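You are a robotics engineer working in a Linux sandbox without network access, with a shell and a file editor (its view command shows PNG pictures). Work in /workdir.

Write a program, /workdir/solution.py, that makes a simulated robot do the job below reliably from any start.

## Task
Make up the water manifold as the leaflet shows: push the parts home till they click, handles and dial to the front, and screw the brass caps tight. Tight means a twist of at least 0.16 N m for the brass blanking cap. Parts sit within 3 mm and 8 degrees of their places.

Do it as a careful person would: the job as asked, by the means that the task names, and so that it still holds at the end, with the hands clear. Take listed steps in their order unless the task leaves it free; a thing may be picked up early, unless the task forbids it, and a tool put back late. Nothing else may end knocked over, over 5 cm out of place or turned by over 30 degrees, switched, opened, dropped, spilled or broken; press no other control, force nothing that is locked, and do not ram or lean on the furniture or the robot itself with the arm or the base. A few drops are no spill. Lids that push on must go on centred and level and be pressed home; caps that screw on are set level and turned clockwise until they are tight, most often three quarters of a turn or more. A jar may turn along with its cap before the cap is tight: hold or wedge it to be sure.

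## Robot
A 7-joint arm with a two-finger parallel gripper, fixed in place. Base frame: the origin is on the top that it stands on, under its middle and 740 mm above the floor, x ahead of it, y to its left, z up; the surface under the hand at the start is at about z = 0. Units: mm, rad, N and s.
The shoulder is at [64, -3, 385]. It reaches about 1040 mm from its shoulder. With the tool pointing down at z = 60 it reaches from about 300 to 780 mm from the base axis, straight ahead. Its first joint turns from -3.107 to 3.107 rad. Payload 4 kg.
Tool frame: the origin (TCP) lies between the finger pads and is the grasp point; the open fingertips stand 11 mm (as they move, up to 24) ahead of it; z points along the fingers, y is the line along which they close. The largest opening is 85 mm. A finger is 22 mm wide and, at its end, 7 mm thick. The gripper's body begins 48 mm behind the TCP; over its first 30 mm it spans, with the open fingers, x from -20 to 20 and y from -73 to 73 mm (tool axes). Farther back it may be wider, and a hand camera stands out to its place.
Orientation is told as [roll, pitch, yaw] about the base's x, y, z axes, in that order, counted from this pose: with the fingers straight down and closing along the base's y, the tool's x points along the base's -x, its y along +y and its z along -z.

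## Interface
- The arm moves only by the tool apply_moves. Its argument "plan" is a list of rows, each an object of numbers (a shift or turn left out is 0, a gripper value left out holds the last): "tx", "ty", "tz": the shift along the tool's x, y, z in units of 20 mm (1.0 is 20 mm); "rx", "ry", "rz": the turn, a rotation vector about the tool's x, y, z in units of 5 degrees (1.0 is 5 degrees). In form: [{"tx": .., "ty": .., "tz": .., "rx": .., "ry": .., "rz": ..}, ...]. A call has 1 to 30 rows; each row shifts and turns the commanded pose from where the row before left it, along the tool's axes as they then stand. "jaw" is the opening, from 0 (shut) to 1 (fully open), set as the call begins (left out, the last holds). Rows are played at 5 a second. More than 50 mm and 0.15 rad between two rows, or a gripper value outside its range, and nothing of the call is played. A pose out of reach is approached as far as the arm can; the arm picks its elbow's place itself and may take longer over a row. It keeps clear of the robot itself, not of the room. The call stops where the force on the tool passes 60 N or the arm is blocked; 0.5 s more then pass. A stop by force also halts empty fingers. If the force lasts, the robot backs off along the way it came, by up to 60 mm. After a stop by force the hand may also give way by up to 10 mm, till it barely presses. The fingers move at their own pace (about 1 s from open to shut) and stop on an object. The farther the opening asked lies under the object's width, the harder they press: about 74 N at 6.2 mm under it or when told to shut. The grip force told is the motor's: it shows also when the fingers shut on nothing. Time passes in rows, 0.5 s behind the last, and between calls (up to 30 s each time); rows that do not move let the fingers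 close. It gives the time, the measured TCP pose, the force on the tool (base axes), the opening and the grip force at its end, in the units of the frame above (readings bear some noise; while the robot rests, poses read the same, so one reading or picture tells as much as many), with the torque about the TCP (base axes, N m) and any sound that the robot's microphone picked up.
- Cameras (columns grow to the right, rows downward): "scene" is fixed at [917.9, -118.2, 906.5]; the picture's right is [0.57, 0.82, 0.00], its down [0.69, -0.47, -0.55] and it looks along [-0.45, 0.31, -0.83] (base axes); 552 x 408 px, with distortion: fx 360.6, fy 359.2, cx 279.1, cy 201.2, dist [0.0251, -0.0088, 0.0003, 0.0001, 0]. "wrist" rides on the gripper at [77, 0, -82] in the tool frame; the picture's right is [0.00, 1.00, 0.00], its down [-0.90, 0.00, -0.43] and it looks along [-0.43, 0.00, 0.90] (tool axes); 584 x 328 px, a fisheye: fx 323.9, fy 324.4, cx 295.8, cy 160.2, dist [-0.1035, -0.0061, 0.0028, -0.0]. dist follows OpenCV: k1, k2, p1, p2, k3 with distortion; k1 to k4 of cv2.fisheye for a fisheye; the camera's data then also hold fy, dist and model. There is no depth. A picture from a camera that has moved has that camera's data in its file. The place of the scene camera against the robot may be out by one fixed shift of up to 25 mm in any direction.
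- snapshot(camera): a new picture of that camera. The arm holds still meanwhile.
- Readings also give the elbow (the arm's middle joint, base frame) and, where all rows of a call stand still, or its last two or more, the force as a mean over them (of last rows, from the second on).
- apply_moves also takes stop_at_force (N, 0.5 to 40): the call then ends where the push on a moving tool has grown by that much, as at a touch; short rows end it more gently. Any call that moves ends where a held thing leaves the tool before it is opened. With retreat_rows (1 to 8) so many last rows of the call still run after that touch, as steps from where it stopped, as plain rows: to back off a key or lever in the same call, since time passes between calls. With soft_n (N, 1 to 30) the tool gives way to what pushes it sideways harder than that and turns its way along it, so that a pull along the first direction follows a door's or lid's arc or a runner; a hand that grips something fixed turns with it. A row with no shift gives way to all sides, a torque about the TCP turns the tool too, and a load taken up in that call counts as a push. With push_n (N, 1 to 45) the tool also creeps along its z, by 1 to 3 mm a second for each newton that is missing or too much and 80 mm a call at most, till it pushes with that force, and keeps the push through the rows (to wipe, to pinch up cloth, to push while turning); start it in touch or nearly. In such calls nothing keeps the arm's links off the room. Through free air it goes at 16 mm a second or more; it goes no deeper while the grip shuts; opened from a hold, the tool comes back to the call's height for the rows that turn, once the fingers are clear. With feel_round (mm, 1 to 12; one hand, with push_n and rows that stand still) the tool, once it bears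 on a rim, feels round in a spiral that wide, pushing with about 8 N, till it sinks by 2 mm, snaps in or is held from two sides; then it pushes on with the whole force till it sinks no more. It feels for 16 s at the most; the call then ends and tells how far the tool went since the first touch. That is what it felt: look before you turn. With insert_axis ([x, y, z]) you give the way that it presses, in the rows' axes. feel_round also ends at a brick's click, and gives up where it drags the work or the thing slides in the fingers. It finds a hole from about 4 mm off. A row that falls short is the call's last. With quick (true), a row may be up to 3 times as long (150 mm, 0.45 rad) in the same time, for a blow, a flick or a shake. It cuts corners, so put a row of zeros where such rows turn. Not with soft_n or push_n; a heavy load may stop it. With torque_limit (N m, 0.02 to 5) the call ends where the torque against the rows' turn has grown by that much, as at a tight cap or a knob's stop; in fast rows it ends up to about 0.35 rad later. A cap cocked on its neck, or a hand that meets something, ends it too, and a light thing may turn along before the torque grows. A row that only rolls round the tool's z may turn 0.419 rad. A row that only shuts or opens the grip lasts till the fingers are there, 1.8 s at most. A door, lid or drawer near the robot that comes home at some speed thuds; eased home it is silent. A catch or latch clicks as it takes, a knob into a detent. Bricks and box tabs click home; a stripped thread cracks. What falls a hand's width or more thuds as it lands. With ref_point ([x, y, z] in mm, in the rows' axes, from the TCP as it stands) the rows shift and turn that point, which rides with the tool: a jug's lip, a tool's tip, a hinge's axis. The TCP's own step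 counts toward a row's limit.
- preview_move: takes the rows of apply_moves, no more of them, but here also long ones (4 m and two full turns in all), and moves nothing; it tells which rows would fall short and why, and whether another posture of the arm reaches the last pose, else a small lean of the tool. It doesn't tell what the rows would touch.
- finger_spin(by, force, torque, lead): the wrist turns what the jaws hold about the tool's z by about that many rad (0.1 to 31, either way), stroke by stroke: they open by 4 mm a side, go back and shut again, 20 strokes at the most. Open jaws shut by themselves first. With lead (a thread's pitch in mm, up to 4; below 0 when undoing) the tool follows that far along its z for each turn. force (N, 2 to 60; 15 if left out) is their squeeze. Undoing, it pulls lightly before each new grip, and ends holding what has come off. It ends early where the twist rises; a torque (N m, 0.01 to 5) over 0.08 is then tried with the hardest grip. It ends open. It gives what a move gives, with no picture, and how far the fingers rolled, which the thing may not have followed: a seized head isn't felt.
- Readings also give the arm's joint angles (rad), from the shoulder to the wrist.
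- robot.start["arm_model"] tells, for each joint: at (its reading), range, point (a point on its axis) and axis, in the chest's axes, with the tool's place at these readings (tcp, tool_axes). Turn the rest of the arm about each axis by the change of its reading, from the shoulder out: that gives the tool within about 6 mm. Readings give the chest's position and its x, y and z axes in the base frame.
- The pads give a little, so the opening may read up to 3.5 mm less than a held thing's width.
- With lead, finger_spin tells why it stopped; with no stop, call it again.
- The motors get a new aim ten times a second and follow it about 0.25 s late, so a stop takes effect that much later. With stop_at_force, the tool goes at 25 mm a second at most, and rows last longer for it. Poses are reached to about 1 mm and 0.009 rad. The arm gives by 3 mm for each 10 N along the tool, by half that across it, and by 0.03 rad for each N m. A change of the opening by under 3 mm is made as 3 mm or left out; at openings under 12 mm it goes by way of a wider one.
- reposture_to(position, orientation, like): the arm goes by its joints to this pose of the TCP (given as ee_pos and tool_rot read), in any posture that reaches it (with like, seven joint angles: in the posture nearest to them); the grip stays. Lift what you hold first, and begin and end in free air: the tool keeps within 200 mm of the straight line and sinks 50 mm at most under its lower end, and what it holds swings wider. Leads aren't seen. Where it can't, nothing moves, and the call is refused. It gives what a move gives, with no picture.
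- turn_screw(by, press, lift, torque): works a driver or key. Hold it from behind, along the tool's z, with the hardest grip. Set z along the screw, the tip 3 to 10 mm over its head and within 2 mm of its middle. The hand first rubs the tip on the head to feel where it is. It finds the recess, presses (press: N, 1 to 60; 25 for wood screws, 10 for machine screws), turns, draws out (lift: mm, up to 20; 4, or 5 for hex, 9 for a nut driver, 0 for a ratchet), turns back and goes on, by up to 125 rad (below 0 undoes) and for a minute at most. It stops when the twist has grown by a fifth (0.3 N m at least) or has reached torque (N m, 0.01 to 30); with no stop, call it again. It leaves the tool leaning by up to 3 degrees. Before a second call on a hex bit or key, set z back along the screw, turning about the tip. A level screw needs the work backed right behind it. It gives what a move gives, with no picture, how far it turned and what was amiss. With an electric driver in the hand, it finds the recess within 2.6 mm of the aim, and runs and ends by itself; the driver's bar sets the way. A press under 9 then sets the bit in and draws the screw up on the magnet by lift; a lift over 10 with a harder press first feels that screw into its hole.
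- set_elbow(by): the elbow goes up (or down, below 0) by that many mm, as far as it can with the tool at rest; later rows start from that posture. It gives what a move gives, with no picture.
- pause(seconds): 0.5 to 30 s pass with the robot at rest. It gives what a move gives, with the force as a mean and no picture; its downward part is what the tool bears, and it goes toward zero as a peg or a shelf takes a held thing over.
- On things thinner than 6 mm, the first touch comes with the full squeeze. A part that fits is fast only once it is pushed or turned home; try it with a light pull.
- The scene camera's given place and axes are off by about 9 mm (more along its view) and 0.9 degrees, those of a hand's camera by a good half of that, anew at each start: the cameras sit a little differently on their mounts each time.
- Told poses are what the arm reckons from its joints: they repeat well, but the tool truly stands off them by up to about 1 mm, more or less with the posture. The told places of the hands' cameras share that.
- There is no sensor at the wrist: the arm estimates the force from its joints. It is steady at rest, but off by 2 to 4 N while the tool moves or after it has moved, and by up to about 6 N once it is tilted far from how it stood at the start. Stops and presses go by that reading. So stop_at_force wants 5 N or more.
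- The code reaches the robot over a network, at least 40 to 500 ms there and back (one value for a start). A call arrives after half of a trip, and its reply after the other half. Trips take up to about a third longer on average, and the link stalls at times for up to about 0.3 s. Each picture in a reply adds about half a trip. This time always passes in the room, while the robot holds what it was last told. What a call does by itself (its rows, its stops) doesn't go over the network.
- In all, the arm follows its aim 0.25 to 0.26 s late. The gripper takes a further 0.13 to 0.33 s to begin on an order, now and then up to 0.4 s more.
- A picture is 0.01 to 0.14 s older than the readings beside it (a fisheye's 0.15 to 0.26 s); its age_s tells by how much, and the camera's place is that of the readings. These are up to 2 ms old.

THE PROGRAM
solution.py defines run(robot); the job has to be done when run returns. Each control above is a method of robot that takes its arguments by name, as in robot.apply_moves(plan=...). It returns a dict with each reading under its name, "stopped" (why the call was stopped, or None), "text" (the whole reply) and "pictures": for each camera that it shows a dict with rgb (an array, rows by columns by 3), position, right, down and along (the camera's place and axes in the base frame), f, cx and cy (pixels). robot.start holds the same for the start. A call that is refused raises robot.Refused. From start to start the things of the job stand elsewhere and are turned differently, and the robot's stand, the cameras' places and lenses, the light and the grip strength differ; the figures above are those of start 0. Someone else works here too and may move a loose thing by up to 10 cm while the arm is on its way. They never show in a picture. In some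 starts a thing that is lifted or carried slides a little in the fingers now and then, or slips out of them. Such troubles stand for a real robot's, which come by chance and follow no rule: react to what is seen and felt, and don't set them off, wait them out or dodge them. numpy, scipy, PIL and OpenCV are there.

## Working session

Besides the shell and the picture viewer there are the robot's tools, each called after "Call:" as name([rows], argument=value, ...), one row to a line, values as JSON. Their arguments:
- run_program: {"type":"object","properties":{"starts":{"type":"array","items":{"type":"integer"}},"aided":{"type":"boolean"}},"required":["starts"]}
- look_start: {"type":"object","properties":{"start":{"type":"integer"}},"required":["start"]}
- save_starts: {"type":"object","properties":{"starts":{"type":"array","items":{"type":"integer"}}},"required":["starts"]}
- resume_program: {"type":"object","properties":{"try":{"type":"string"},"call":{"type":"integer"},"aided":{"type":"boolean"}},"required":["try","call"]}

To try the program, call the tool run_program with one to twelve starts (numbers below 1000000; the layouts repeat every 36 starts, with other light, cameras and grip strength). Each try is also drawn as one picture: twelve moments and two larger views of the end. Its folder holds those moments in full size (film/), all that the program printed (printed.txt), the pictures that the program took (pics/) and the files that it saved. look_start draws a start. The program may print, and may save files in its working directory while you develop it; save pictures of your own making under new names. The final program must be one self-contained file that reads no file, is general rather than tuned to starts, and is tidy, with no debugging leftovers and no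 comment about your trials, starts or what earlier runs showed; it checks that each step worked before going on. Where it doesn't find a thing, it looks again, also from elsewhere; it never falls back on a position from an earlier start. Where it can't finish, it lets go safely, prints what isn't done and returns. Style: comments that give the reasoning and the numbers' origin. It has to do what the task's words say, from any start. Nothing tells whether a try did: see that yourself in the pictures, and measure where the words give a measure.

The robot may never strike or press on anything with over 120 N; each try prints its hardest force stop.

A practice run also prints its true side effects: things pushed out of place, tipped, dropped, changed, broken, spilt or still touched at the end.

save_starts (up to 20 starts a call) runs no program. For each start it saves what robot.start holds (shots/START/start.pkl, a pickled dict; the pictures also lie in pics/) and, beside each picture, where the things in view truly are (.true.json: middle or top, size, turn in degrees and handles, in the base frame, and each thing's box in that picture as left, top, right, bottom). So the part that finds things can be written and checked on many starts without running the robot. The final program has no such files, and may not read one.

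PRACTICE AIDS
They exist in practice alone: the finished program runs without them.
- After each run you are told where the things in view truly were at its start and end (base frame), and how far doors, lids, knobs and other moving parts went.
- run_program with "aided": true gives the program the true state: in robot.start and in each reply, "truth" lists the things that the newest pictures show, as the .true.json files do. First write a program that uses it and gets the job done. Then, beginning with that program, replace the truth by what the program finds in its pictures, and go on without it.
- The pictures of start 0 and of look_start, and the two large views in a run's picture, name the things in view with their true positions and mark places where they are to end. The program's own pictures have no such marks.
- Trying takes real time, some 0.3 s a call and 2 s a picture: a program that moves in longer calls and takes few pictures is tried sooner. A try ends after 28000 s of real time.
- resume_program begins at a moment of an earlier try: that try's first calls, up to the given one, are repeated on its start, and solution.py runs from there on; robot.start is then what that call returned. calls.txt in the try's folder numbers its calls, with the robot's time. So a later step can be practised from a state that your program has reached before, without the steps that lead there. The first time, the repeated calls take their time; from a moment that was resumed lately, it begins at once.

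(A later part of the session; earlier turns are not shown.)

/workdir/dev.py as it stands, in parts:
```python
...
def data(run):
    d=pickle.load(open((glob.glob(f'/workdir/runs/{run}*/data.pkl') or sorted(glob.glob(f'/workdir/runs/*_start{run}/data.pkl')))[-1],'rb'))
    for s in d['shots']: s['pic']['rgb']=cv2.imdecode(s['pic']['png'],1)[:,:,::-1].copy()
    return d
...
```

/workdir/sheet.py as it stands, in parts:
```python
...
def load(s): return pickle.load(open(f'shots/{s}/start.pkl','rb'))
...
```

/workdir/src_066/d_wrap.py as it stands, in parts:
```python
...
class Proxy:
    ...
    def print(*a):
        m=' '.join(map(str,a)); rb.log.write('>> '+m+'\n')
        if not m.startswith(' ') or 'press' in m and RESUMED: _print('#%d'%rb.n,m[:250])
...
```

```bash
cd /workdir; ls runs/083_start249 runs/083_start249/film; tail -12 runs/083_start249/log.txt | cut -c1-220; grep -c snap runs/083_start249/log.txt; grep -o "snap[^ ]*\|pop[^ ]*" runs/083_start249/log.txt | sort | uniq -c; python t85.py 083
```

```text
runs/083_start249:
calls.txt
data.pkl
film
film.png
log.txt
pics
printed.txt
solution.py

runs/083_start249/film:
00_0s.png
01_44s.png
02_173s.png
03_241s.png
04_338s.png
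05_487s.png
06_765s.png
07_1047s.png
08_1297s.png
09_1518s.png
10_1872s.png
11_2169s.png
#809 2146.8 apply_moves2  p=[212.5, -421.7, 239.8] F=[-0.9, 5.0, 28.6] w=0.0 q=[-1.2, 0.5, 0.0, 1.8, -0.0, 0.8, -0.3]  
#810 2148.1 apply_moves2  p=[212.4, -420.1, 239.0] F=[0.4, 5.4, 31.8] w=0.0 q=[-1.2, 0.5, 0.0, 1.8, -0.0, 0.8, -0.3] snap 
#811 2150.5 apply_moves7  p=[212.6, -417.8, 272.0] F=[0.0, 0.6, -3.3] w=0.0 q=[-1.2, 0.5, 0.1, 1.7, -0.0, 1.0, -0.3]  
#812 2153.2 apply_moves1 {'jaw': 1.0} p=[212.5, -417.8, 272.2] F=[-0.1, 0.6, -3.4] w=85.3 q=[-1.2, 0.5, 0.1, 1.7, -0.0, 1.0, -0.3]  
#813 2156.5 reposture_to {'position': [261.5933504668259, -386.07851912749874, 271.02622099717667], 'orientation': [0.512055076825812, 0.2047291118786525, 2.0980392700729498], 'like': [-0.7137300897507903, 0.457029707973
#814 2157.9 pause {'seconds': 0.5} p=[261.2, -386.1, 271.3] F=[-0.3, -1.7, -4.8] w=85.3 q=[-0.7, 0.5, -0.0, 1.9, 0.7, 0.9, -0.9]  
#815 snapshot 81 looks_at_seat/logged
#816 2162.6 reposture_to {'position': [245.39459741155, -297.09279782103295, 230.6327455531298], 'orientation': [-0.15778872291425827, -0.002082702077511822, 1.692348956749934], 'like': [-1.1582080572900206, 0.3338347963
#817 2166.5 reposture_to {'position': [164.1788380356845, -385.8411000518317, 270.9064163945341], 'orientation': [-0.5220102642141635, 0.21521424709981885, 1.0592718195838335], 'like': [-1.5834161145800412, 0.21366959262
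#818 2167.9 pause {'seconds': 0.5} p=[163.8, -386.0, 271.3] F=[0.7, 0.3, -1.2] w=85.3 q=[-1.6, 0.2, 0.0, 2.3, -1.2, 0.4, 0.7]  
#819 snapshot 82 looks_at_seat/logged
>> DONE t=2168 cpu=264 pics=83
92
      9 snap
     83 snapshot
30 [-11.5  -4.3   1.6   2.3   2.6   2.8   3.1] touches 0
min widths [30.7 30.7 31.2 31.7]
```

View /workdir/runs/083_start249/film.png

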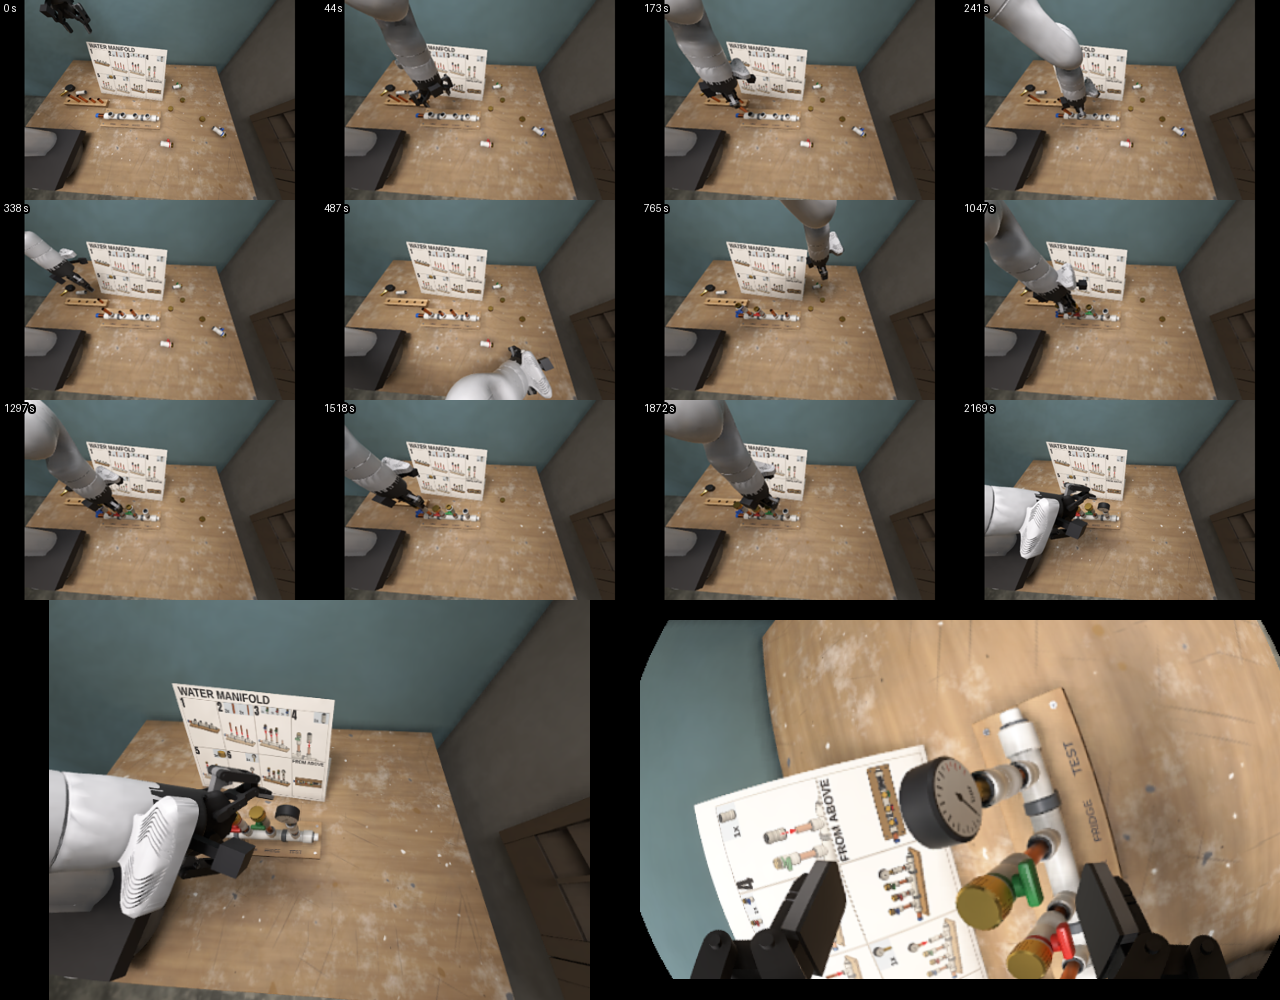

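```bash
cd /workdir; python - <<'E'
import pickle,cv2,numpy as np
d=pickle.load(open('runs/083_start249/data.pkl','rb'))
S=d['shots']
idx=[i for i,s in enumerate(S) if 'looks_at_seat' in s['label']][-12:]
print(idx)
ims=[cv2.imdecode(S[i]['pic']['png'],1) for i in idx]
ims=[cv2.resize(im,(438,246)) for im in ims]
cv2.imwrite('v/a.png',np.vstack([np.hstack(ims[k:k+3]) for k in range(0,12,3)]))
E
grep -n "finger_spin" runs/083_start249/log.txt | cut -c1-40,100-330
```

```text
[64, 65, 66, 67, 73, 74, 75, 76, 79, 80, 81, 82]
503:#502 1296.7 finger_spin {'by': 1, 't4, -1.8] w=47.2 q=[-1.0, 0.4, 0.1, 2.2, -0.1, 0.5, 0.6]  the twist at the wrist rose to the torque asked for
645:#643 1689.0 finger_spin {'by': 1, 't.3, -3.4] w=46.3 q=[-0.9, 0.3, 0.0, 2.4, -0.0, 0.5, 0.6]  the twist at the wrist rose to the torque asked for
755:#753 2014.9 finger_spin {'by': 1, 't.0, -2.7] w=47.6 q=[-1.1, 0.5, 0.1, 2.0, -0.1, 0.7, 0.7]  the twist at the wrist rose to the torque asked for
```

View /workdir/v/a.png

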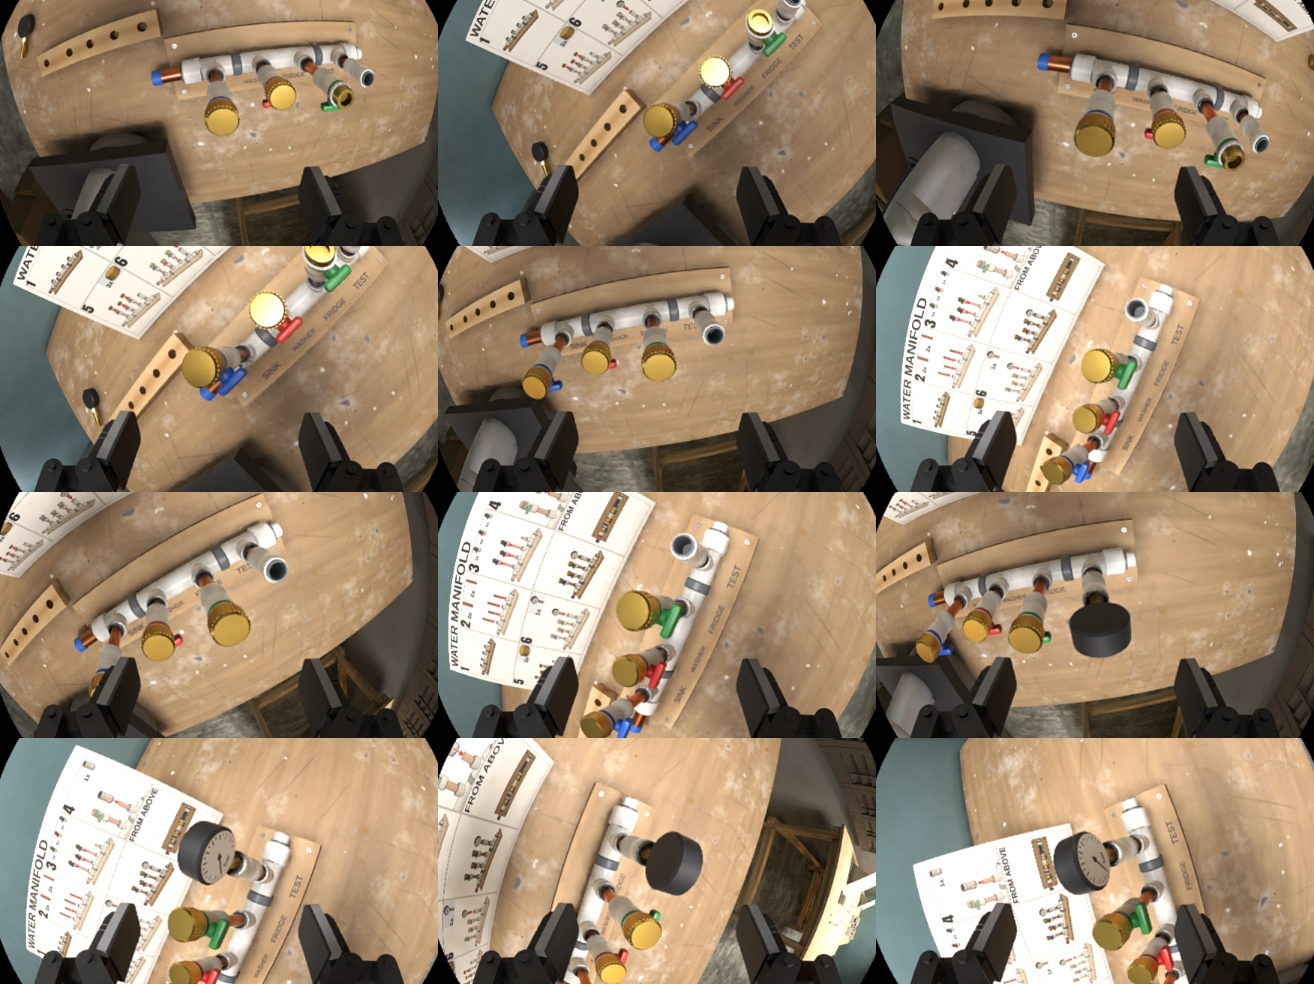

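```bash
cd /workdir; cp -r src src_083; cat src/s1_model.py
```

```text
"""Makes up the water manifold: pipes, valves, coupler, caps and gauge, in the leaflet's order.

Everything is found in the wrist camera's pictures, by matching small solid models of the
things.  The same models keep the hand clear of the things and say where a part may be held.
Lengths are in mm, forces in N, angles in rad; a pose is a 4 x 4 matrix in the base frame.
"""
import contextlib
import functools
import itertools

import cv2
import numpy as np
from scipy.optimize import least_squares
from scipy.spatial.transform import Rotation

X, Y, Z = np.eye(3)
DEG = np.pi / 180


class Trouble(Exception):
    """A step did not go as planned.  It may be tried again after a new look."""


class NoWay(Trouble):
    """The arm has no free way to a pose, or it has turned out to be beyond its reach."""


class Lost(Trouble):
    """A part has not turned up in a search of the whole bench."""


class Refusal(Trouble):
    """The robot has refused a call; nothing has moved."""


# ---------------------------------------------------------------------------- poses

def unit(v):
    return v / np.linalg.norm(v, axis=-1, keepdims=True)


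def wrap(angle):
    return (angle + np.pi) % (2 * np.pi) - np.pi


def shift(v):
    pose = np.eye(4)
    pose[:3, 3] = v
    return pose


def turn(rotation_vector):
    pose = np.eye(4)
    pose[:3, :3] = cv2.Rodrigues(np.array(rotation_vector, float))[0]
    return pose


def frame(origin, z, x):
    """The pose with this z axis whose x axis lies as near to x as it can."""
    z = unit(np.array(z, float))
    x = unit(x - z * (z @ x))
    pose = shift(origin)
    pose[:3, :3] = np.c_[x, np.cross(z, x), z]
    return pose


def on_bench(x, y, yaw):
    return shift([x, y, 0]) @ turn(Z * yaw)


def yaw_of(pose):
    return np.arctan2(pose[1, 0], pose[0, 0])


def heading(yaw):
    return np.array([np.cos(yaw), np.sin(yaw), 0])


def is_upright(pose):
    return abs(pose[2, 2]) > 0.9


def carry(pose, points):
    """Points (n x 3) given in the frame of a pose, or of a stack of poses, in the frame outside."""
    return points @ np.swapaxes(pose[..., :3, :3], -1, -2) + pose[..., None, :3, 3]


def difference(a, b):
    """Shift and rotation vector from pose a to pose b, in the axes of a."""
    step = np.linalg.inv(a) @ b
    return step[:3, 3], Rotation.from_matrix(step[:3, :3]).as_rotvec()


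def straight(a, b, step, angle=0.13):
    """Poses on the straight way from a to b (a left out), at most step and angle apart."""
    move, spin = difference(a, b)
    n = int(max(1, np.ceil(np.linalg.norm(move) / step), np.ceil(np.linalg.norm(spin) / angle)))
    return [a @ shift(move * i / n) @ turn(spin * i / n) for i in range(1, n + 1)]


def spaced(low, high, step):
    return np.linspace(low, high, int(np.ceil((high - low) / step)) + 1)


def lattice(*axes):
    return np.stack(np.meshgrid(*axes, indexing="ij"), -1).reshape(-1, len(axes))


# ---------------------------------------------------------------------------- solids

class Solid:
    """A box, or a cylinder about its z axis, with its half sizes and its colour class.

    Of a "plain" solid only the outline is matched in pictures, and of one without a colour nothing.
    """

    def __init__(self, pose, half, colour=None, is_round=False):
        self.pose, self.half = pose, np.array(half, float)
        self.colour, self.is_round = colour, is_round

    def distance(self, points):
        """Signed distance of points from the surface, negative inside."""
        p = np.abs((points - self.pose[:3, 3]) @ self.pose[:3, :3])
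        if self.is_round:
            over = [np.hypot(p[..., 0], p[..., 1]) - self.half[0], p[..., 2] - self.half[2]]
        else:
            over = [p[..., i] - self.half[i] for i in range(3)]
        return np.sqrt(sum(np.maximum(o, 0) ** 2 for o in over)) + np.minimum(np.maximum.reduce(over), 0)

    def entry(self, eye, rays, grow=0):
        """How far along each ray from the eye the solid begins; inf where the ray misses it."""
        eye, rays = (eye - self.pose[:3, 3]) @ self.pose[:3, :3], rays @ self.pose[:3, :3] + 1e-9
        half = self.half + grow
        one, other = (-half - eye) / rays, (half - eye) / rays
        near, far = np.minimum(one, other).max(-1), np.maximum(one, other).min(-1)
        if self.is_round:
            flat = rays[:, 0] ** 2 + rays[:, 1] ** 2
            middle = -(rays[:, :2] @ eye[:2]) / flat
            chord = np.sqrt(np.maximum(middle ** 2 + (half[0] ** 2 - eye[:2] @ eye[:2]) / flat, 0))
            near, far = np.maximum(near, middle - chord), np.minimum(far, middle + chord)
        return np.where((near < far) & (near > 0), near, np.inf)

    def skin(self, step):
        """Points on the surface, about step apart."""
        x, y, z = (spaced(-h, h, step) for h in self.half)
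        if self.is_round:
            around = spaced(0, 2 * np.pi, min(step / self.half[0], 0.8))[1:]
            r, a, h = lattice(spaced(0, self.half[0], step), around, z).T
            points = np.c_[r * np.cos(a), r * np.sin(a), h]
        else:
            points = lattice(x, y, z)
        points = carry(self.pose, np.unique(points.round(3), axis=0))
        return points[self.distance(points) > -0.01]

    def outline(self, eye, step):
        """Points on the edges that may show from the eye, and the edges' directions there."""
        lines = []
        if self.is_round:
            r, h = self.half[0], self.half[2]
            around = spaced(0, 2 * np.pi, min(step / r, 0.4))[1:]
            ring = np.c_[np.cos(around), np.sin(around), 0 * around]
            lines += [(r * ring + Z * end, np.cross(Z, ring)) for end in (-h, h)]
            eye = (eye - self.pose[:3, 3]) @ self.pose[:3, :3]
            if np.hypot(*eye[:2]) > r:
                for side in (-1, 1):
                    a = np.arctan2(eye[1], eye[0]) + side * np.arccos(r / np.hypot(*eye[:2]))
                    lines.append((lattice([r * np.cos(a)], [r * np.sin(a)], spaced(-h, h, step)), Z))
        else:
            for along in range(3):
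                axes = [spaced(-h, h, step) if i == along else (-h, h) for i, h in enumerate(self.half)]
                lines.append((lattice(*axes), np.eye(3)[along]))
        points = np.concatenate([p for p, _ in lines])
        tangents = np.concatenate([np.broadcast_to(t, p.shape) for p, t in lines])
        return carry(self.pose, points), tangents @ self.pose[:3, :3].T


def box(low, high, colour=None):
    low, high = np.array(low, float), np.array(high, float)
    return Solid(shift((low + high) / 2), (high - low) / 2, colour)


def rod(start, end, radius, colour=None, axis=Z, at=(0, 0, 0)):
    """A cylinder that runs from start to end along a main axis through the point at."""
    pose = frame(np.array(at) + axis * (start + end) / 2, axis, np.roll(axis, 1))
    return Solid(pose, (radius, radius, (end - start) / 2), colour, True)


class Thing:
    """Solids that move together.  The pose is None while it is not known.

    A thing of the kind "room" is only space that the hand keeps out of; it hides nothing.
    """

    def __init__(self, name, solids, pose=None, kind="fixture"):
        self.name, self.solids, self.pose, self.kind = name, solids, pose, kind
        corners = np.concatenate([carry(s.pose, lattice(*zip(-s.half, s.half))) for s in solids])
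        self.bounds = box(corners.min(0), corners.max(0))

    def distance(self, points):
        """Signed distance of points that are given in the thing's own frame."""
        return np.minimum.reduce([s.distance(points) for s in self.solids])

    def gap(self, points, limit):
        """Distance of base frame points from the thing, told up to limit."""
        local = (points - self.pose[:3, 3]) @ self.pose[:3, :3]
        near = (np.abs(local - self.bounds.pose[:3, 3]) < self.bounds.half + limit).all(-1)
        gaps = np.full(near.shape, float(limit))
        if near.any():
            gaps[near] = np.minimum(self.distance(local[near]), limit)
        return gaps

    def entry(self, eye, rays, grow=0):
        """How far along each ray from the eye, both in the base frame, the thing begins."""
        eye, rays = (eye - self.pose[:3, 3]) @ self.pose[:3, :3], rays @ self.pose[:3, :3]
        depth = np.full(len(rays), np.inf)
        inside = self.bounds.distance(eye) < 2 * grow + 1
        near = np.isfinite(self.bounds.entry(eye, rays, grow)) | inside
        if near.any():
            depth[near] = np.minimum.reduce([s.entry(eye, rays[near], grow) for s in self.solids])
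        return depth

    @property
    def middle(self):
        return (self.pose @ self.bounds.pose)[:3, 3]


def gaps(things, points, limit):
    return np.minimum.reduce([np.full(points.shape[:-1], float(limit))] + [t.gap(points, limit) for t in things])


def in_sight(points, eye, things, slack=1):
    """Which of the points no thing hides from the eye."""
    rays, free = unit(points - eye), np.ones(len(points), bool)
    for thing in things:
        if thing.kind != "room":
            free &= thing.entry(eye, rays) > np.linalg.norm(points - eye, axis=1) - slack
    return free


# ---------------------------------------------------------------------------- the kit
# All sizes are the things' own, measured in close pictures.  A part's frame has its origin in
# the middle of the end that goes on first, z along its axis and x towards its handle or dial.

def standing(height=0):
    return shift(Z * height)


def upside_down(length):
    return shift(Z * length) @ turn(X * np.pi)


def lying(length, height, roll=0, slant=0):
    """The part's axis runs along x, with its middle at this height; at roll 0 its front looks along y."""
    level = frame(-X * length / 2, X, np.array([0, np.cos(roll * DEG), np.sin(roll * DEG)]))
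    return shift(Z * height) @ turn(-Y * slant * DEG) @ level


class Part(Thing):
    """A loose part.  rests names the ways in which it can rest on the bench.

    pinches tell where it can be held across while it lies, the best place first, as (place along
    the axis, width there, how far the middle of that width lies to the front).  top_hold is (width,
    how far the fingertips reach down from the upper end).
    """

    def __init__(self, kind, name, solids, length, rests, pinches, top_hold):
        super().__init__(name, solids, kind=kind)
        self.length, self.rests = length, rests
        self.pinches, self.top_hold = pinches, top_hold
        self.has_front = kind in ("valve", "gauge")
        self.reversible = kind in ("pipe", "coupler")
        # It is only set down in ways in which it cannot topple.
        rolls = {"valve": (0,), "gauge": (0, 180)}.get(kind, range(0, 360, 15))
        self.handy = [rest @ turn(Z * roll * DEG) for rest in rests.values() if not is_upright(rest) for roll in rolls]
        self.handy += [standing()] * (kind == "cap")
        self.skin = np.concatenate([s.skin(7) for s in solids])
        self.place = None           # where it belongs: its port's x and the height of its foot
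        self.seat = None            # its pose there, with its front to the front
        self.base = None            # for a cap, the valve that it goes on
        self.seated = False         # it has been put there, if only loosely
        self.in_doubt = False       # the last grip did not find it as it seemed to lie
        self.turned = 0             # for a cap, how far it has been screwed on


def pipe(name, length):
    # Its ends show a dark bore in a glinting rim.
    solids = [rod(0, 0.1, 7.5, "plain"), rod(0.1, length - 0.1, 7.5, "copper"), rod(length - 0.1, length, 7.5, "plain")]
    pinches = [(length - 20, 15, 0), (length / 2, 15, 0), (length - 2, 15, 0)]
    rests = {"lying": lying(length, 7.5), "standing": standing()}
    return Part("pipe", name, solids, length, rests, pinches, (15, 24))


def valve(colour):
    # Its flat brass end mirrors the lamps, so that may show in any colour.
    solids = [rod(0.8, 3.3, 10.5, "dark"), rod(3.3, 19, 13.5, "white"), rod(19, 48, 12.7, "white"),
              rod(48, 53.5, 13, colour), rod(53.5, 57.5, 14, "white"), rod(57.5, 67.9, 12.2, "brass"),
              rod(67.9, 68, 12.2, "plain"), rod(12, 18.5, 7.3, colour, X, (0, 0, 40.5)),
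              box((18.5, -15.3, 35), (26, 15.3, 46), colour)]
    # As a rule it rolls until one end of its lever meets the bench.  On the lever's flat it may tip either way.
    rests = {"lying": lying(68, 13.8, 3), "rolled over": lying(68, 13.8, 177), "lever up": lying(68, 13.8, 90),
             "standing": standing(), "upside down": upside_down(68), "on its lever": lying(68, 26, -90),
             "tipped to its foot": lying(68, 23.8, -90, 21.5), "tipped to its thread": lying(68, 28.4, -90, -32)}
    pinches = [(40.5, 41, 6.5), (18, 27, 0), (5, 27, 0), (62, 28, 0)]
    return Part("valve", colour + " valve", solids, 68, rests, pinches, (24, 9.5))


def coupler():
    solids = [rod(0, 3, 10.8, "dark"), rod(3, 53, 13, "white"), rod(53, 56, 10.8, "dark")]
    rests = {"lying": lying(56, 13.5), "standing": standing()}
    return Part("coupler", "coupler", solids, 56, rests, [(28, 26, 0), (42, 27, 0), (53, 27, 0)], (27, 20))


def cap():
    rests = {"standing": standing(), "upside down": upside_down(18), "lying": lying(18, 16)}
    # Its ribbed side is chamfered down to a flat top.
    solids = [rod(0, 16, 15.5, "polished"), rod(16, 18, 13.7, "polished")]
    return Part("cap", "cap", solids, 18, rests, [(11, 32, 0), (2, 32, 0), (16, 32, 0)], (32, 12.5))


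def gauge():
    solids = [rod(0, 36, 7.5, "brass"), rod(36, 47, 9, "brass"), rod(-12, 11.5, 25, "dark", X, (0, 0, 71)),
              rod(11.5, 12, 22, "dial", X, (0, 0, 71))]
    # On its rim it slants by 14.4 degrees, down to where the end of its stem meets the bench.
    rests = {"lying": lying(96, 12, -90), "dial up": lying(96, 12, 90), "standing": standing(),
             "on its rim": lying(96, 19.2, 0, 14.4)}
    return Part("gauge", "gauge", solids, 96, rests, [(71, 50, 0), (23, 15, 0), (12, 15, 0), (3, 15, 0)], (24, 36))


# The manifold's frame has its origin on the bench under the middle of the board; x runs from
# the blue inlet to the far end, and y away from the labels, so that -y is the front.
BOARD = (170, 55, 12)       # half its length, half its width, its thickness
PORTS = (-99, -33, 33, 99)
PORT_FLOOR, PORT_MOUTH = 49, 72
SOCKET_DEPTH = 26           # of the valves and the coupler
CAP_SET, CAP_TRAVEL = 5, 7  # a cap set on a valve overlaps its thread by 5, and screws down 7 more
PITCH = 2


def port(x):
    return [rod(31, PORT_MOUTH - 2.5, 13.5, "white", at=(x, 0, 0)),
            rod(PORT_MOUTH - 2.5, PORT_MOUTH, 11, "dark", at=(x, 0, 0)),
            rod(PORT_MOUTH - 0.1, PORT_MOUTH, 8, "dark", at=(x, 0, 0))]


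def manifold():
    runs = [(-195, -180, 12, "blue"), (-180, -155, 11, "copper"), (-152, -125, 18, "white"),
            (-125, 120, 15, "white"), (120, 150, 18, "white"), (150, 168, 12, "white"),
            (-73, -59, 17.5, "dark"), (59, 73, 17.5, "dark")]
    solids = [rod(*run, X, (0, 0, 31)) for run in runs] + [s for x in PORTS for s in port(x)]
    return Thing("manifold", solids + [box((-BOARD[0], -BOARD[1], 0), BOARD, "plain")])


# The pipes' rack is screwed down beside the board; a pipe's foot stands 6 above the bench in it.
RACK_HOLES = [(-291.5 + 48 * i, 85, 6) for i in range(-2, 3)]
BENCH = ((-590, -310, 0), (560, 400, 0))        # the bench's top without a rim of 25


def rack():
    return Thing("rack", [box((-411.5, 62, 0), (-171.5, 108, 28), "plain")])


def leaflet():
    """An A3 card that leans back by 30 degrees on two gussets; the origin lies under its middle."""
    foot, ridge = np.array([0, -96, 0]), np.array([0, 57, 265])
    card = Solid(frame((foot + ridge) / 2, ridge - foot, X), (210, 1, 153), "white")
    steps = [box((-208, -94 + 0.577 * (z + 30), z), (208, 96 - 0.147 * z, z + 30)) for z in range(0, 240, 30)]
    return Thing("leaflet", [card] + steps)


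def stand():
    """The robot's own pedestal, plate, first link and pole.  It will not come within 6 mm of the plate."""
    solids = [rod(0, 72, 102, at=(10, 0, 0)), box((-111, -133, 66), (124, 226, 104)),
              rod(98, 440, 55, at=(60, 0, 0)), rod(98, 112, 47, at=(-58, 175, 0)),
              rod(98, 1400, 32, at=(-58, 175, 0))]
    return Thing("stand", solids, np.eye(4))


def walls():
    """The wall behind the bench and the shutters at its far end, in the manifold's frame."""
    solids = [box((-1500, 445, -100), (1500, 900, 1800)), box((595, -1500, -100), (1100, 900, 1800))]
    return Thing("walls", solids, kind="room")


def floor_space(height):
    """All room up to a height, for the time in which a thing that may be so high has not been found."""
    return Thing("floor space", [box((-1500, -1500, -100), (1500, 1500, height))], np.eye(4), "room")
```

```bash
cd /workdir; cat src/s4_plan.py
```

```text
# ---------------------------------------------------------------------------- holds and places

HOVER = 90              # the hand waits this far behind a hold, where the camera sees the part well
ABOVE = 45              # a carried part stops this far above its place, clear of any socket's rim
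BENCH_GAP = 2           # left between the fingertips and the bench
TOUCH = 7               # a push that is surely a touch: the force reading drifts by up to 4 N
FIRM = 54               # above the firmest push fit (45 N) and below the arm's own stop (60 N)
PUSH = 40               # how far a part is pushed out of a tight spot at one go
STROKE = 90 * DEG       # the jaws then feel a cap's axis from two sides, at a stroke's two ends


class Hold:
    """A tool pose that grips a part; part_pose is the part's pose, maybe taken end for end."""

    def __init__(self, tool, part_pose, width, cost=0):
        self.tool, self.part_pose, self.width, self.cost = tool, part_pose, width, cost
        self.opening = None
        self.view = None            # of a cap, a picture taken as the jaws have shut
        self.lifted = shift(Z * 30) @ tool

    @property
    def hover(self):
        return self.tool @ shift(-Z * HOVER)

    def tool_for(self, part_pose):
        return part_pose @ np.linalg.inv(self.part_pose) @ self.tool


def leaning_tools(closing, lean):
    """Both tool orientations that close along a direction and lean about it."""
    level = unit(np.cross(closing, Z))
    z = np.cross(closing, level) * np.cos(lean) - level * np.sin(lean)
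    return [frame((0, 0, 0), z, np.cross(side * closing, z)) for side in (1, -1)]


def upright_holds(part, pose):
    """Holds from above on a part that stands on one of its ends."""
    width, depth = part.top_hold
    upside_down = pose[2, 2] < 0
    if upside_down and part.kind == "valve":
        width, depth = 27, 11
    top = carry(pose, np.array([Z * (0 if upside_down else part.length)]))[0]
    sides = [(bearing * DEG, width, 0) for bearing in range(0, 180, 15)]
    if part.kind == "gauge":
        # It is held by its two faces, or else by its rim.
        sides = [(yaw_of(pose), width, 0), (yaw_of(pose) + np.pi / 2, 50, 0.5)]
    for (bearing, width, cost), lean in itertools.product(sides, np.arange(-60, 61, 15) * DEG):
        for tool in leaning_tools(heading(bearing), lean):
            tip = top + (tool[:3, 2] - Z) * depth / 2
            tip[2] = max(tip[2], top[2] - part.length + BENCH_GAP + 1 + 11 * abs(np.sin(lean)))
            yield Hold(shift(tip) @ tool @ shift(-Z * fingertip(width)), pose, width, cost + abs(lean) * 3)


def pinch(part, pose, middle, closing, width, leans, cost=0, deep=True):
    """Holds round a point of a lying part.  The fingertips go down to what it lies on, or only 4 mm past the point."""
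    ground = max(carry(pose, part.skin)[:, 2].min(), 0) + BENCH_GAP + 4 * (part.kind == "cap")
    if part.kind == "valve":
        # Deeper down the jaws would meet the lever of a valve that lies on it.
        ground = max(ground, middle[2] - 14)
    for lean in np.array(leans) * DEG:
        for tool in leaning_tools(closing, lean):
            # With the pads' ends at the point, their lowest corner would stand this far above the ground.
            room = middle[2] - 11 * abs(tool[2, 0]) - (width / 2 + 13) * abs(closing[2]) - ground
            down = unit(closing * closing[2] - Z)
            tip = middle + 11 * (tool[:3, 2] - down * (down @ tool[:3, 2]))
            tip += down * (room / -down[2] if deep else 4 - 11 * abs(np.sin(lean)))
            if deep or room > 4 - 11 * abs(np.sin(lean)):
                yield Hold(shift(tip) @ tool @ shift(-Z * fingertip(width)), pose, width,
                           cost + 4 * max(0, abs(lean) - 50 * DEG))


def lying_holds(part, pose, loose):
    """Holds on a lying part.  Leaning towards its upper end lets the hand stand it up."""
    axis = pose[:3, 2]
    across = unit(np.cross(Z, axis))
    places = [(pose[:3, 3] + axis * along + across * offset * np.sign(across @ pose[:3, 0]), width, offset)
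              for along, width, offset in part.pinches]
    on_rim = part.kind == "gauge" and abs(pose[2, 0]) < 0.5
    if on_rim:
        places[0] = places[0][0], part.top_hold[0], 0
    if part.kind == "valve" and pose[2, 0] > 0.5:
        # A lever that points up is taken by its two ends, with the fingertips beside the body below it.
        places[0] = pose[:3, 3] + axis * part.pinches[0][0] + 11 * Z, 32, 0
    if part.kind == "valve" and pose[2, 0] < -0.5:
        # One on which the valve lies is no use for the grip.
        del places[0]
    yield from pinch(part, pose, places[0][0], across, places[0][1], range(-60, 61, 5))
    if not loose:
        return
    # What lies against a fixture may still be had near one end, by a shallow grip, by a hand that
    # tilts so that one finger stays above the fixture, or from end to end.
    leans = range(-60, 61, 15)
    for i, (middle, width, _) in enumerate(places):
        is_round = width < 40 and not (on_rim and i == 0)
        for tilt in (0, -12, 12, -24, 24) if is_round else (0,):
            closing = turn(axis * tilt * DEG)[:3, :3] @ across
            cost = 0.3 + 0.4 * i + abs(tilt) / 20
            yield from pinch(part, pose, middle, closing, width, leans, cost + 0.5, deep=False)
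            if i and not tilt:
                yield from pinch(part, pose, middle, closing, width, leans, cost)
    if part.kind == "gauge" and not on_rim:
        for angle in (-50, -25, 25, 50):
            yield from pinch(part, pose, places[0][0], turn(Z * angle * DEG)[:3, :3] @ across, 50, leans, 0.5)
    elif part.length < 70:
        for side, deep in itertools.product((0, -6, 6), (True, False)):
            middle = pose[:3, 3] + axis * part.length / 2 + across * side
            yield from pinch(part, pose, middle, axis, part.length, leans, 1 + abs(side) / 10 + 0.5 * (not deep), deep)


def holds(part, pose, loose=False):
    """The holds in which the jaws square a part up for fitting; loose ones only serve to move it."""
    if is_upright(pose):
        return list(upright_holds(part, pose))
    ends = [pose, pose @ upside_down(part.length)] if part.reversible else [pose]
    return [hold for end in ends for hold in lying_holds(part, end, loose)]


class Planner:
    """Chooses how to hold a part and where to take it."""

    def __init__(self, arm):
        self.arm = arm
        self.tried = []             # tool poses of the present step's earlier tries

    def cost(self, tool):
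        """The arm's strain at a pose; a new try prefers other poses than those that have failed."""
        like = [difference(tool, other) for other in self.tried]
        return strain(tool) + 2 * sum(np.linalg.norm(move) < 25 and np.linalg.norm(spin) < 0.3 for move, spin in like)

    def is_free(self, tools, opening, part, margin):
        lowest = carry(np.array(tools), hand_points(opening))[..., 2].min()
        return (lowest > BENCH_GAP - 1
                and self.arm.clearance(tools, opening, ignore=[part], limit=margin).min() >= margin)

    def free_holds(self, part, candidates, margin):
        """The holds that the hand can come down to and lift from, with cost and opening, cheapest first."""
        found = []
        for hold in candidates:
            hold.cost += max(self.cost(hold.tool), strain(hold.hover), strain(shift(Z * 40) @ hold.tool))
            way = [hold.tool @ shift(-Z * back) for back in (0, 20, 45, HOVER)]
            for extra, cost in ((20, 0), (11, 1), (7, 2)):
                hold.opening = min(hold.width + extra, OPEN)
                if (hold.cost < np.inf and self.is_free(way[:1], hold.opening, part, margin)
                        and self.is_free(way[1:], hold.opening, part, margin)):
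                    if not self.is_free([shift(Z * up) @ hold.tool for up in (20, 45, 70)], hold.opening, part, margin):
                        # Under the robot's plate, say, the only way out is the way in.
                        hold.lifted, cost = hold.hover, cost + 3
                    hold.cost += cost
                    found.append(hold)
                    break
        return sorted(found, key=lambda hold: hold.cost)

    def placings(self, part, hold, poses, margin):
        """Of (cost, pose) pairs those to which the hold can bring the part, with the arm's cost added."""
        options = []
        for cost, placed in poses:
            tool = hold.tool_for(placed)
            spin = to_polar(tool)[5]
            cost += max(self.cost(tool), strain(shift(Z * 60) @ tool)) + 4 * max(0, lean_of(tool) - 45 * DEG)
            options.append((cost + 0.25 * abs(spin - to_polar(hold.tool)[5]) + 0.3 * abs(spin), placed))
        for cost, placed in sorted(options, key=lambda option: option[0]):
            way = [shift(Z * up) @ hold.tool_for(placed) for up in (1, 15, 35, 60)]
            if cost < np.inf and self.is_free(way, min(hold.width + 12, OPEN), part, margin):
                yield cost, placed

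    def rehearse(self, part, hold, places, start):
        """The first of the places that the arm can go through with, and its state there; or None."""
        arm, way_in_and_out = self.arm, straight(hold.hover, hold.tool, 30) + straight(hold.tool, hold.lifted, 30)
        try:
            gripping = arm.joints.track(arm.plan(*start, hold.hover, hold.opening)[2], way_in_and_out)
        except NoWay:
            return None
        load = carry(np.linalg.inv(hold.tool) @ hold.part_pose, part.skin)
        for placed in places if gripping is not None else ():
            above = shift(Z * ABOVE) @ hold.tool_for(placed)
            try:
                angles = arm.plan(hold.lifted, gripping, above, hold.width, load, ignore=[part])[2]
            except NoWay:
                continue
            if arm.joints.track(angles, [hold.tool_for(placed), above, shift(Z * (60 - ABOVE)) @ above]) is not None:
                return placed, (above, angles)
        return None

    def fitting(self, part, pose, seat, start, margin):
        """A hold on the part at this pose, and the pose in which that puts it on its seat; or None."""
        # With more lean than this the hand would lie on the manifold.
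        candidates = [h for h in holds(part, pose) if lean_of(h.tool_for(seat)) < 71 * DEG]
        turns = [((part.has_front and angle != 0) * (0.8 + abs(angle) / 180), seat @ turn(Z * angle * DEG))
                 for angle in range(-180, 180, 15)]
        options = []
        for hold in self.free_holds(part, candidates, margin)[:24]:
            places = list(itertools.islice(self.placings(part, hold, turns, margin), 7))[::3]
            if places:
                options.append((hold.cost + places[0][0], hold, [placed for _, placed in places]))
        for _, hold, places in sorted(options, key=lambda option: option[0])[:8]:
            result = self.rehearse(part, hold, places, start)
            if result:
                return hold, result[0]
        return None

    def spots(self, part, bench):
        """Costs and places round the manifold with room for a part and for the hand, the handiest first."""
        grid = lattice(np.arange(-440, 450, 40), np.arange(-240, 250, 40), [20])
        points = carry(bench, grid)
        room = gaps([t for t in self.arm.obstacles() if t is not part], points, 130)
        radius = np.hypot(*(points - SHOULDER)[:, :2].T)
        cost = np.abs(radius - 520) / 100 + (130 - room) / 30 + np.linalg.norm(points - part.middle, axis=1) / 500
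        # Near the bench's front edge a part that rolls would fall to the floor.
        cost += np.maximum(0, -120 - grid[:, 1]) / 80
        chosen = []
        for i in np.argsort(cost):
            if room[i] > 55 and all(np.linalg.norm(points[i] - points[j]) > 100 for j in chosen):
                chosen.append(i)
        return [(cost[i], points[i] * [1, 1, 0]) for i in chosen[:6]]

    def resting(self, part, seat, bench, start, margin):
        """A hold and a place on the bench from which the part can then be fitted; or None."""
        def rests(hold):
            """The ways of resting that leave the jaws as level as they were, and the hand above the bench."""
            tools = [(hold.tool_for(rest), rest) for rest in part.handy]
            return [rest for tool, rest in tools
                    if abs(tool[2, 1]) < abs(hold.tool[2, 1]) + 0.2 and lean_of(tool) < 61 * DEG]

        candidates = self.free_holds(part, [h for h in holds(part, part.pose, loose=True) if rests(h)], margin)
        options = []
        for (far, spot), hold in itertools.product(self.spots(part, bench), candidates[:4] + candidates[4:40:6]):
            poses = [shift(spot) @ turn(Z * yaw * DEG) @ rest for rest in rests(hold) for yaw in range(0, 360, 30)]
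            # The next hold is easiest with the part's upper end towards the robot.
            poses = [(far + hold.cost + placed[:3, 2] @ unit(spot - SHOULDER * [1, 1, 0]), placed) for placed in poses]
            best = itertools.islice(self.placings(part, hold, poses, 8), 3)
            options += [(cost, hold, placed) for cost, placed in best]
        for _, hold, placed in sorted(options, key=lambda option: option[0]):
            result = self.rehearse(part, hold, [placed], start)
            if result and self.fitting(part, placed, seat, result[1], 7):
                return hold, placed
        return None

    def pushing(self, part):
        """For a part that no hold fits, the poses between which the shut fingertips push it into the open; or None."""
        things, skin = [t for t in self.arm.obstacles() if t is not part], carry(part.pose, part.skin)
        ways = []
        for way in map(heading, np.arctan2(*part.pose[1::-1, 2]) + np.arange(0, 360, 20) * DEG):
            rooms = gaps(things, skin + 2 * Z + np.linspace(0, PUSH, 5)[:, None, None] * way, 30)
            if rooms.min() > rooms[0].min() - 1.5:
                radius = np.hypot(*(part.middle + PUSH * way - SHOULDER)[:2])
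                ways.append((abs(radius - 520) / 15 - rooms[-1].mean(), way))
        leans = [np.eye(4)] + [turn(heading(a * DEG) * lean * DEG) for lean in (20, 35, 50) for a in range(0, 360, 45)]
        tips = hand_points(0)[hand_points(0)[:, 2] > 0] - fingertip(0) * Z
        for _, way in sorted(ways, key=lambda option: option[0]):
            rear, options = skin[skin @ way < (skin @ way).min() + 4], []
            for lean, spin, side in itertools.product(leans, range(4), (0, -7, 7)):
                tool = lean @ frame((0, 0, 0), -Z, way) @ turn(Z * spin * np.pi / 2)
                tip = rear.mean(0) + side * np.cross(Z, way) - 19 * way
                tip[2] = max(rear[:, 2].min() - 8, skin[:, 2].min(), 0) + 3.5 - carry(tool, tips)[:, 2].min()
                tool = shift(tip) @ tool @ shift(-Z * fingertip(0))
                options.append((self.cost(tool) + lean_of(tool) + abs(side) / 10, tool))
            for cost, tool in sorted(options, key=lambda option: option[0]):
                path = straight(tool, shift((PUSH + 10) * way) @ tool, 12)
                if (cost + strain(path[-1]) < np.inf and self.is_free(path + [shift(Z * 30) @ path[-1]], 0, part, 2)
                        and self.is_free([shift(Z * up) @ tool for up in (0, 15, 30)], 0, None, 2)):
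                    return tool, path[-1]
        return None

    def pressing(self, part):
        """The tool pose in which the shut fingertips rest on a seated part's upper end."""
        top, options = carry(part.pose, part.length * Z[None])[0], []
        # Close to the robot the hand has to lean.  It then pushes with the long outer edge of one
        # fingertip, and that edge has to lie across the gauge's round head.
        for yaw in (90, 270) if part.kind == "gauge" else range(0, 360, 15):
            for lean in np.arange(-30, 31, 10) * DEG:
                tool = (shift(top) @ turn(Z * (yaw_of(part.pose) + yaw * DEG)) @ DOWN @ turn(X * lean)
                        @ shift([0, -7 * np.sign(lean), -fingertip(0)]))
                spin = to_polar(tool)[5]
                cost = max(self.cost(tool), strain(shift(-Z * FIRM * SPRING) @ tool)) + 4 * abs(lean)
                options.append((cost + 0.3 * abs(spin) + 0.3 * abs(spin - to_polar(self.arm.pose)[5]), tool))
        for cost, tool in sorted(options, key=lambda option: option[0]):
            if cost < np.inf and self.is_free([tool, shift(Z * 30) @ tool], 0, part, 5):
                return tool
        raise NoWay(f"the hand cannot get on top of the {part.name}")

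    def turning(self, part, angle):
        """A hold on a seated part, and the tool poses that turn it by the angle, or by as much of it as they can."""
        holds = [h for h in upright_holds(part, part.pose) if lean_of(h.tool) < 31 * DEG]
        holds = self.free_holds(part, holds, 4)
        for share in (1, 0.5, 0.25):
            steps = np.sign(angle) * spaced(0, abs(share * angle), 0.12)[1:]
            # Seen from above the tool's spin runs clockwise.
            for hold in sorted(holds, key=lambda h: h.cost + abs(to_polar(h.tool)[5] - share * angle / 2)):
                path = [hold.tool_for(part.pose @ turn(Z * step)) for step in steps]
                if (abs(to_polar(hold.tool)[5] - share * angle) < 2.6 and max(map(strain, path)) < np.inf
                        and self.is_free(path, hold.opening, part, 4)):
                    return hold, path
        raise NoWay(f"the hand cannot turn the {part.name}")

    def screwing(self, cap):
        """An upright hold at which a stroke begins; it is deep enough for all of the cap's way down."""
        options, width = [], cap.top_hold[0]
        for yaw in range(0, 360, 15):
            tool = shift(Z * (fingertip(width) - 2.5)) @ cap.seat @ turn(Z * yaw * DEG) @ DOWN
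            # The last joint is kept away from its ends, where the others would have to help it.
            options.append((self.cost(tool) + abs(to_polar(tool)[5] + STROKE / 2), Hold(tool, cap.seat, width)))
        for cost, hold in sorted(options, key=lambda option: option[0]):
            hold.opening = width + 10
            way = [shift(Z * 30) @ hold.tool] + [hold.tool @ turn(Z * a) for a in spaced(0, STROKE, 0.3)]
            if cost < np.inf and self.arm.clearance(way, hold.opening, ignore=[cap, cap.base]).min() > 3:
                return hold
        raise NoWay("the hand cannot get on top of the cap")
```

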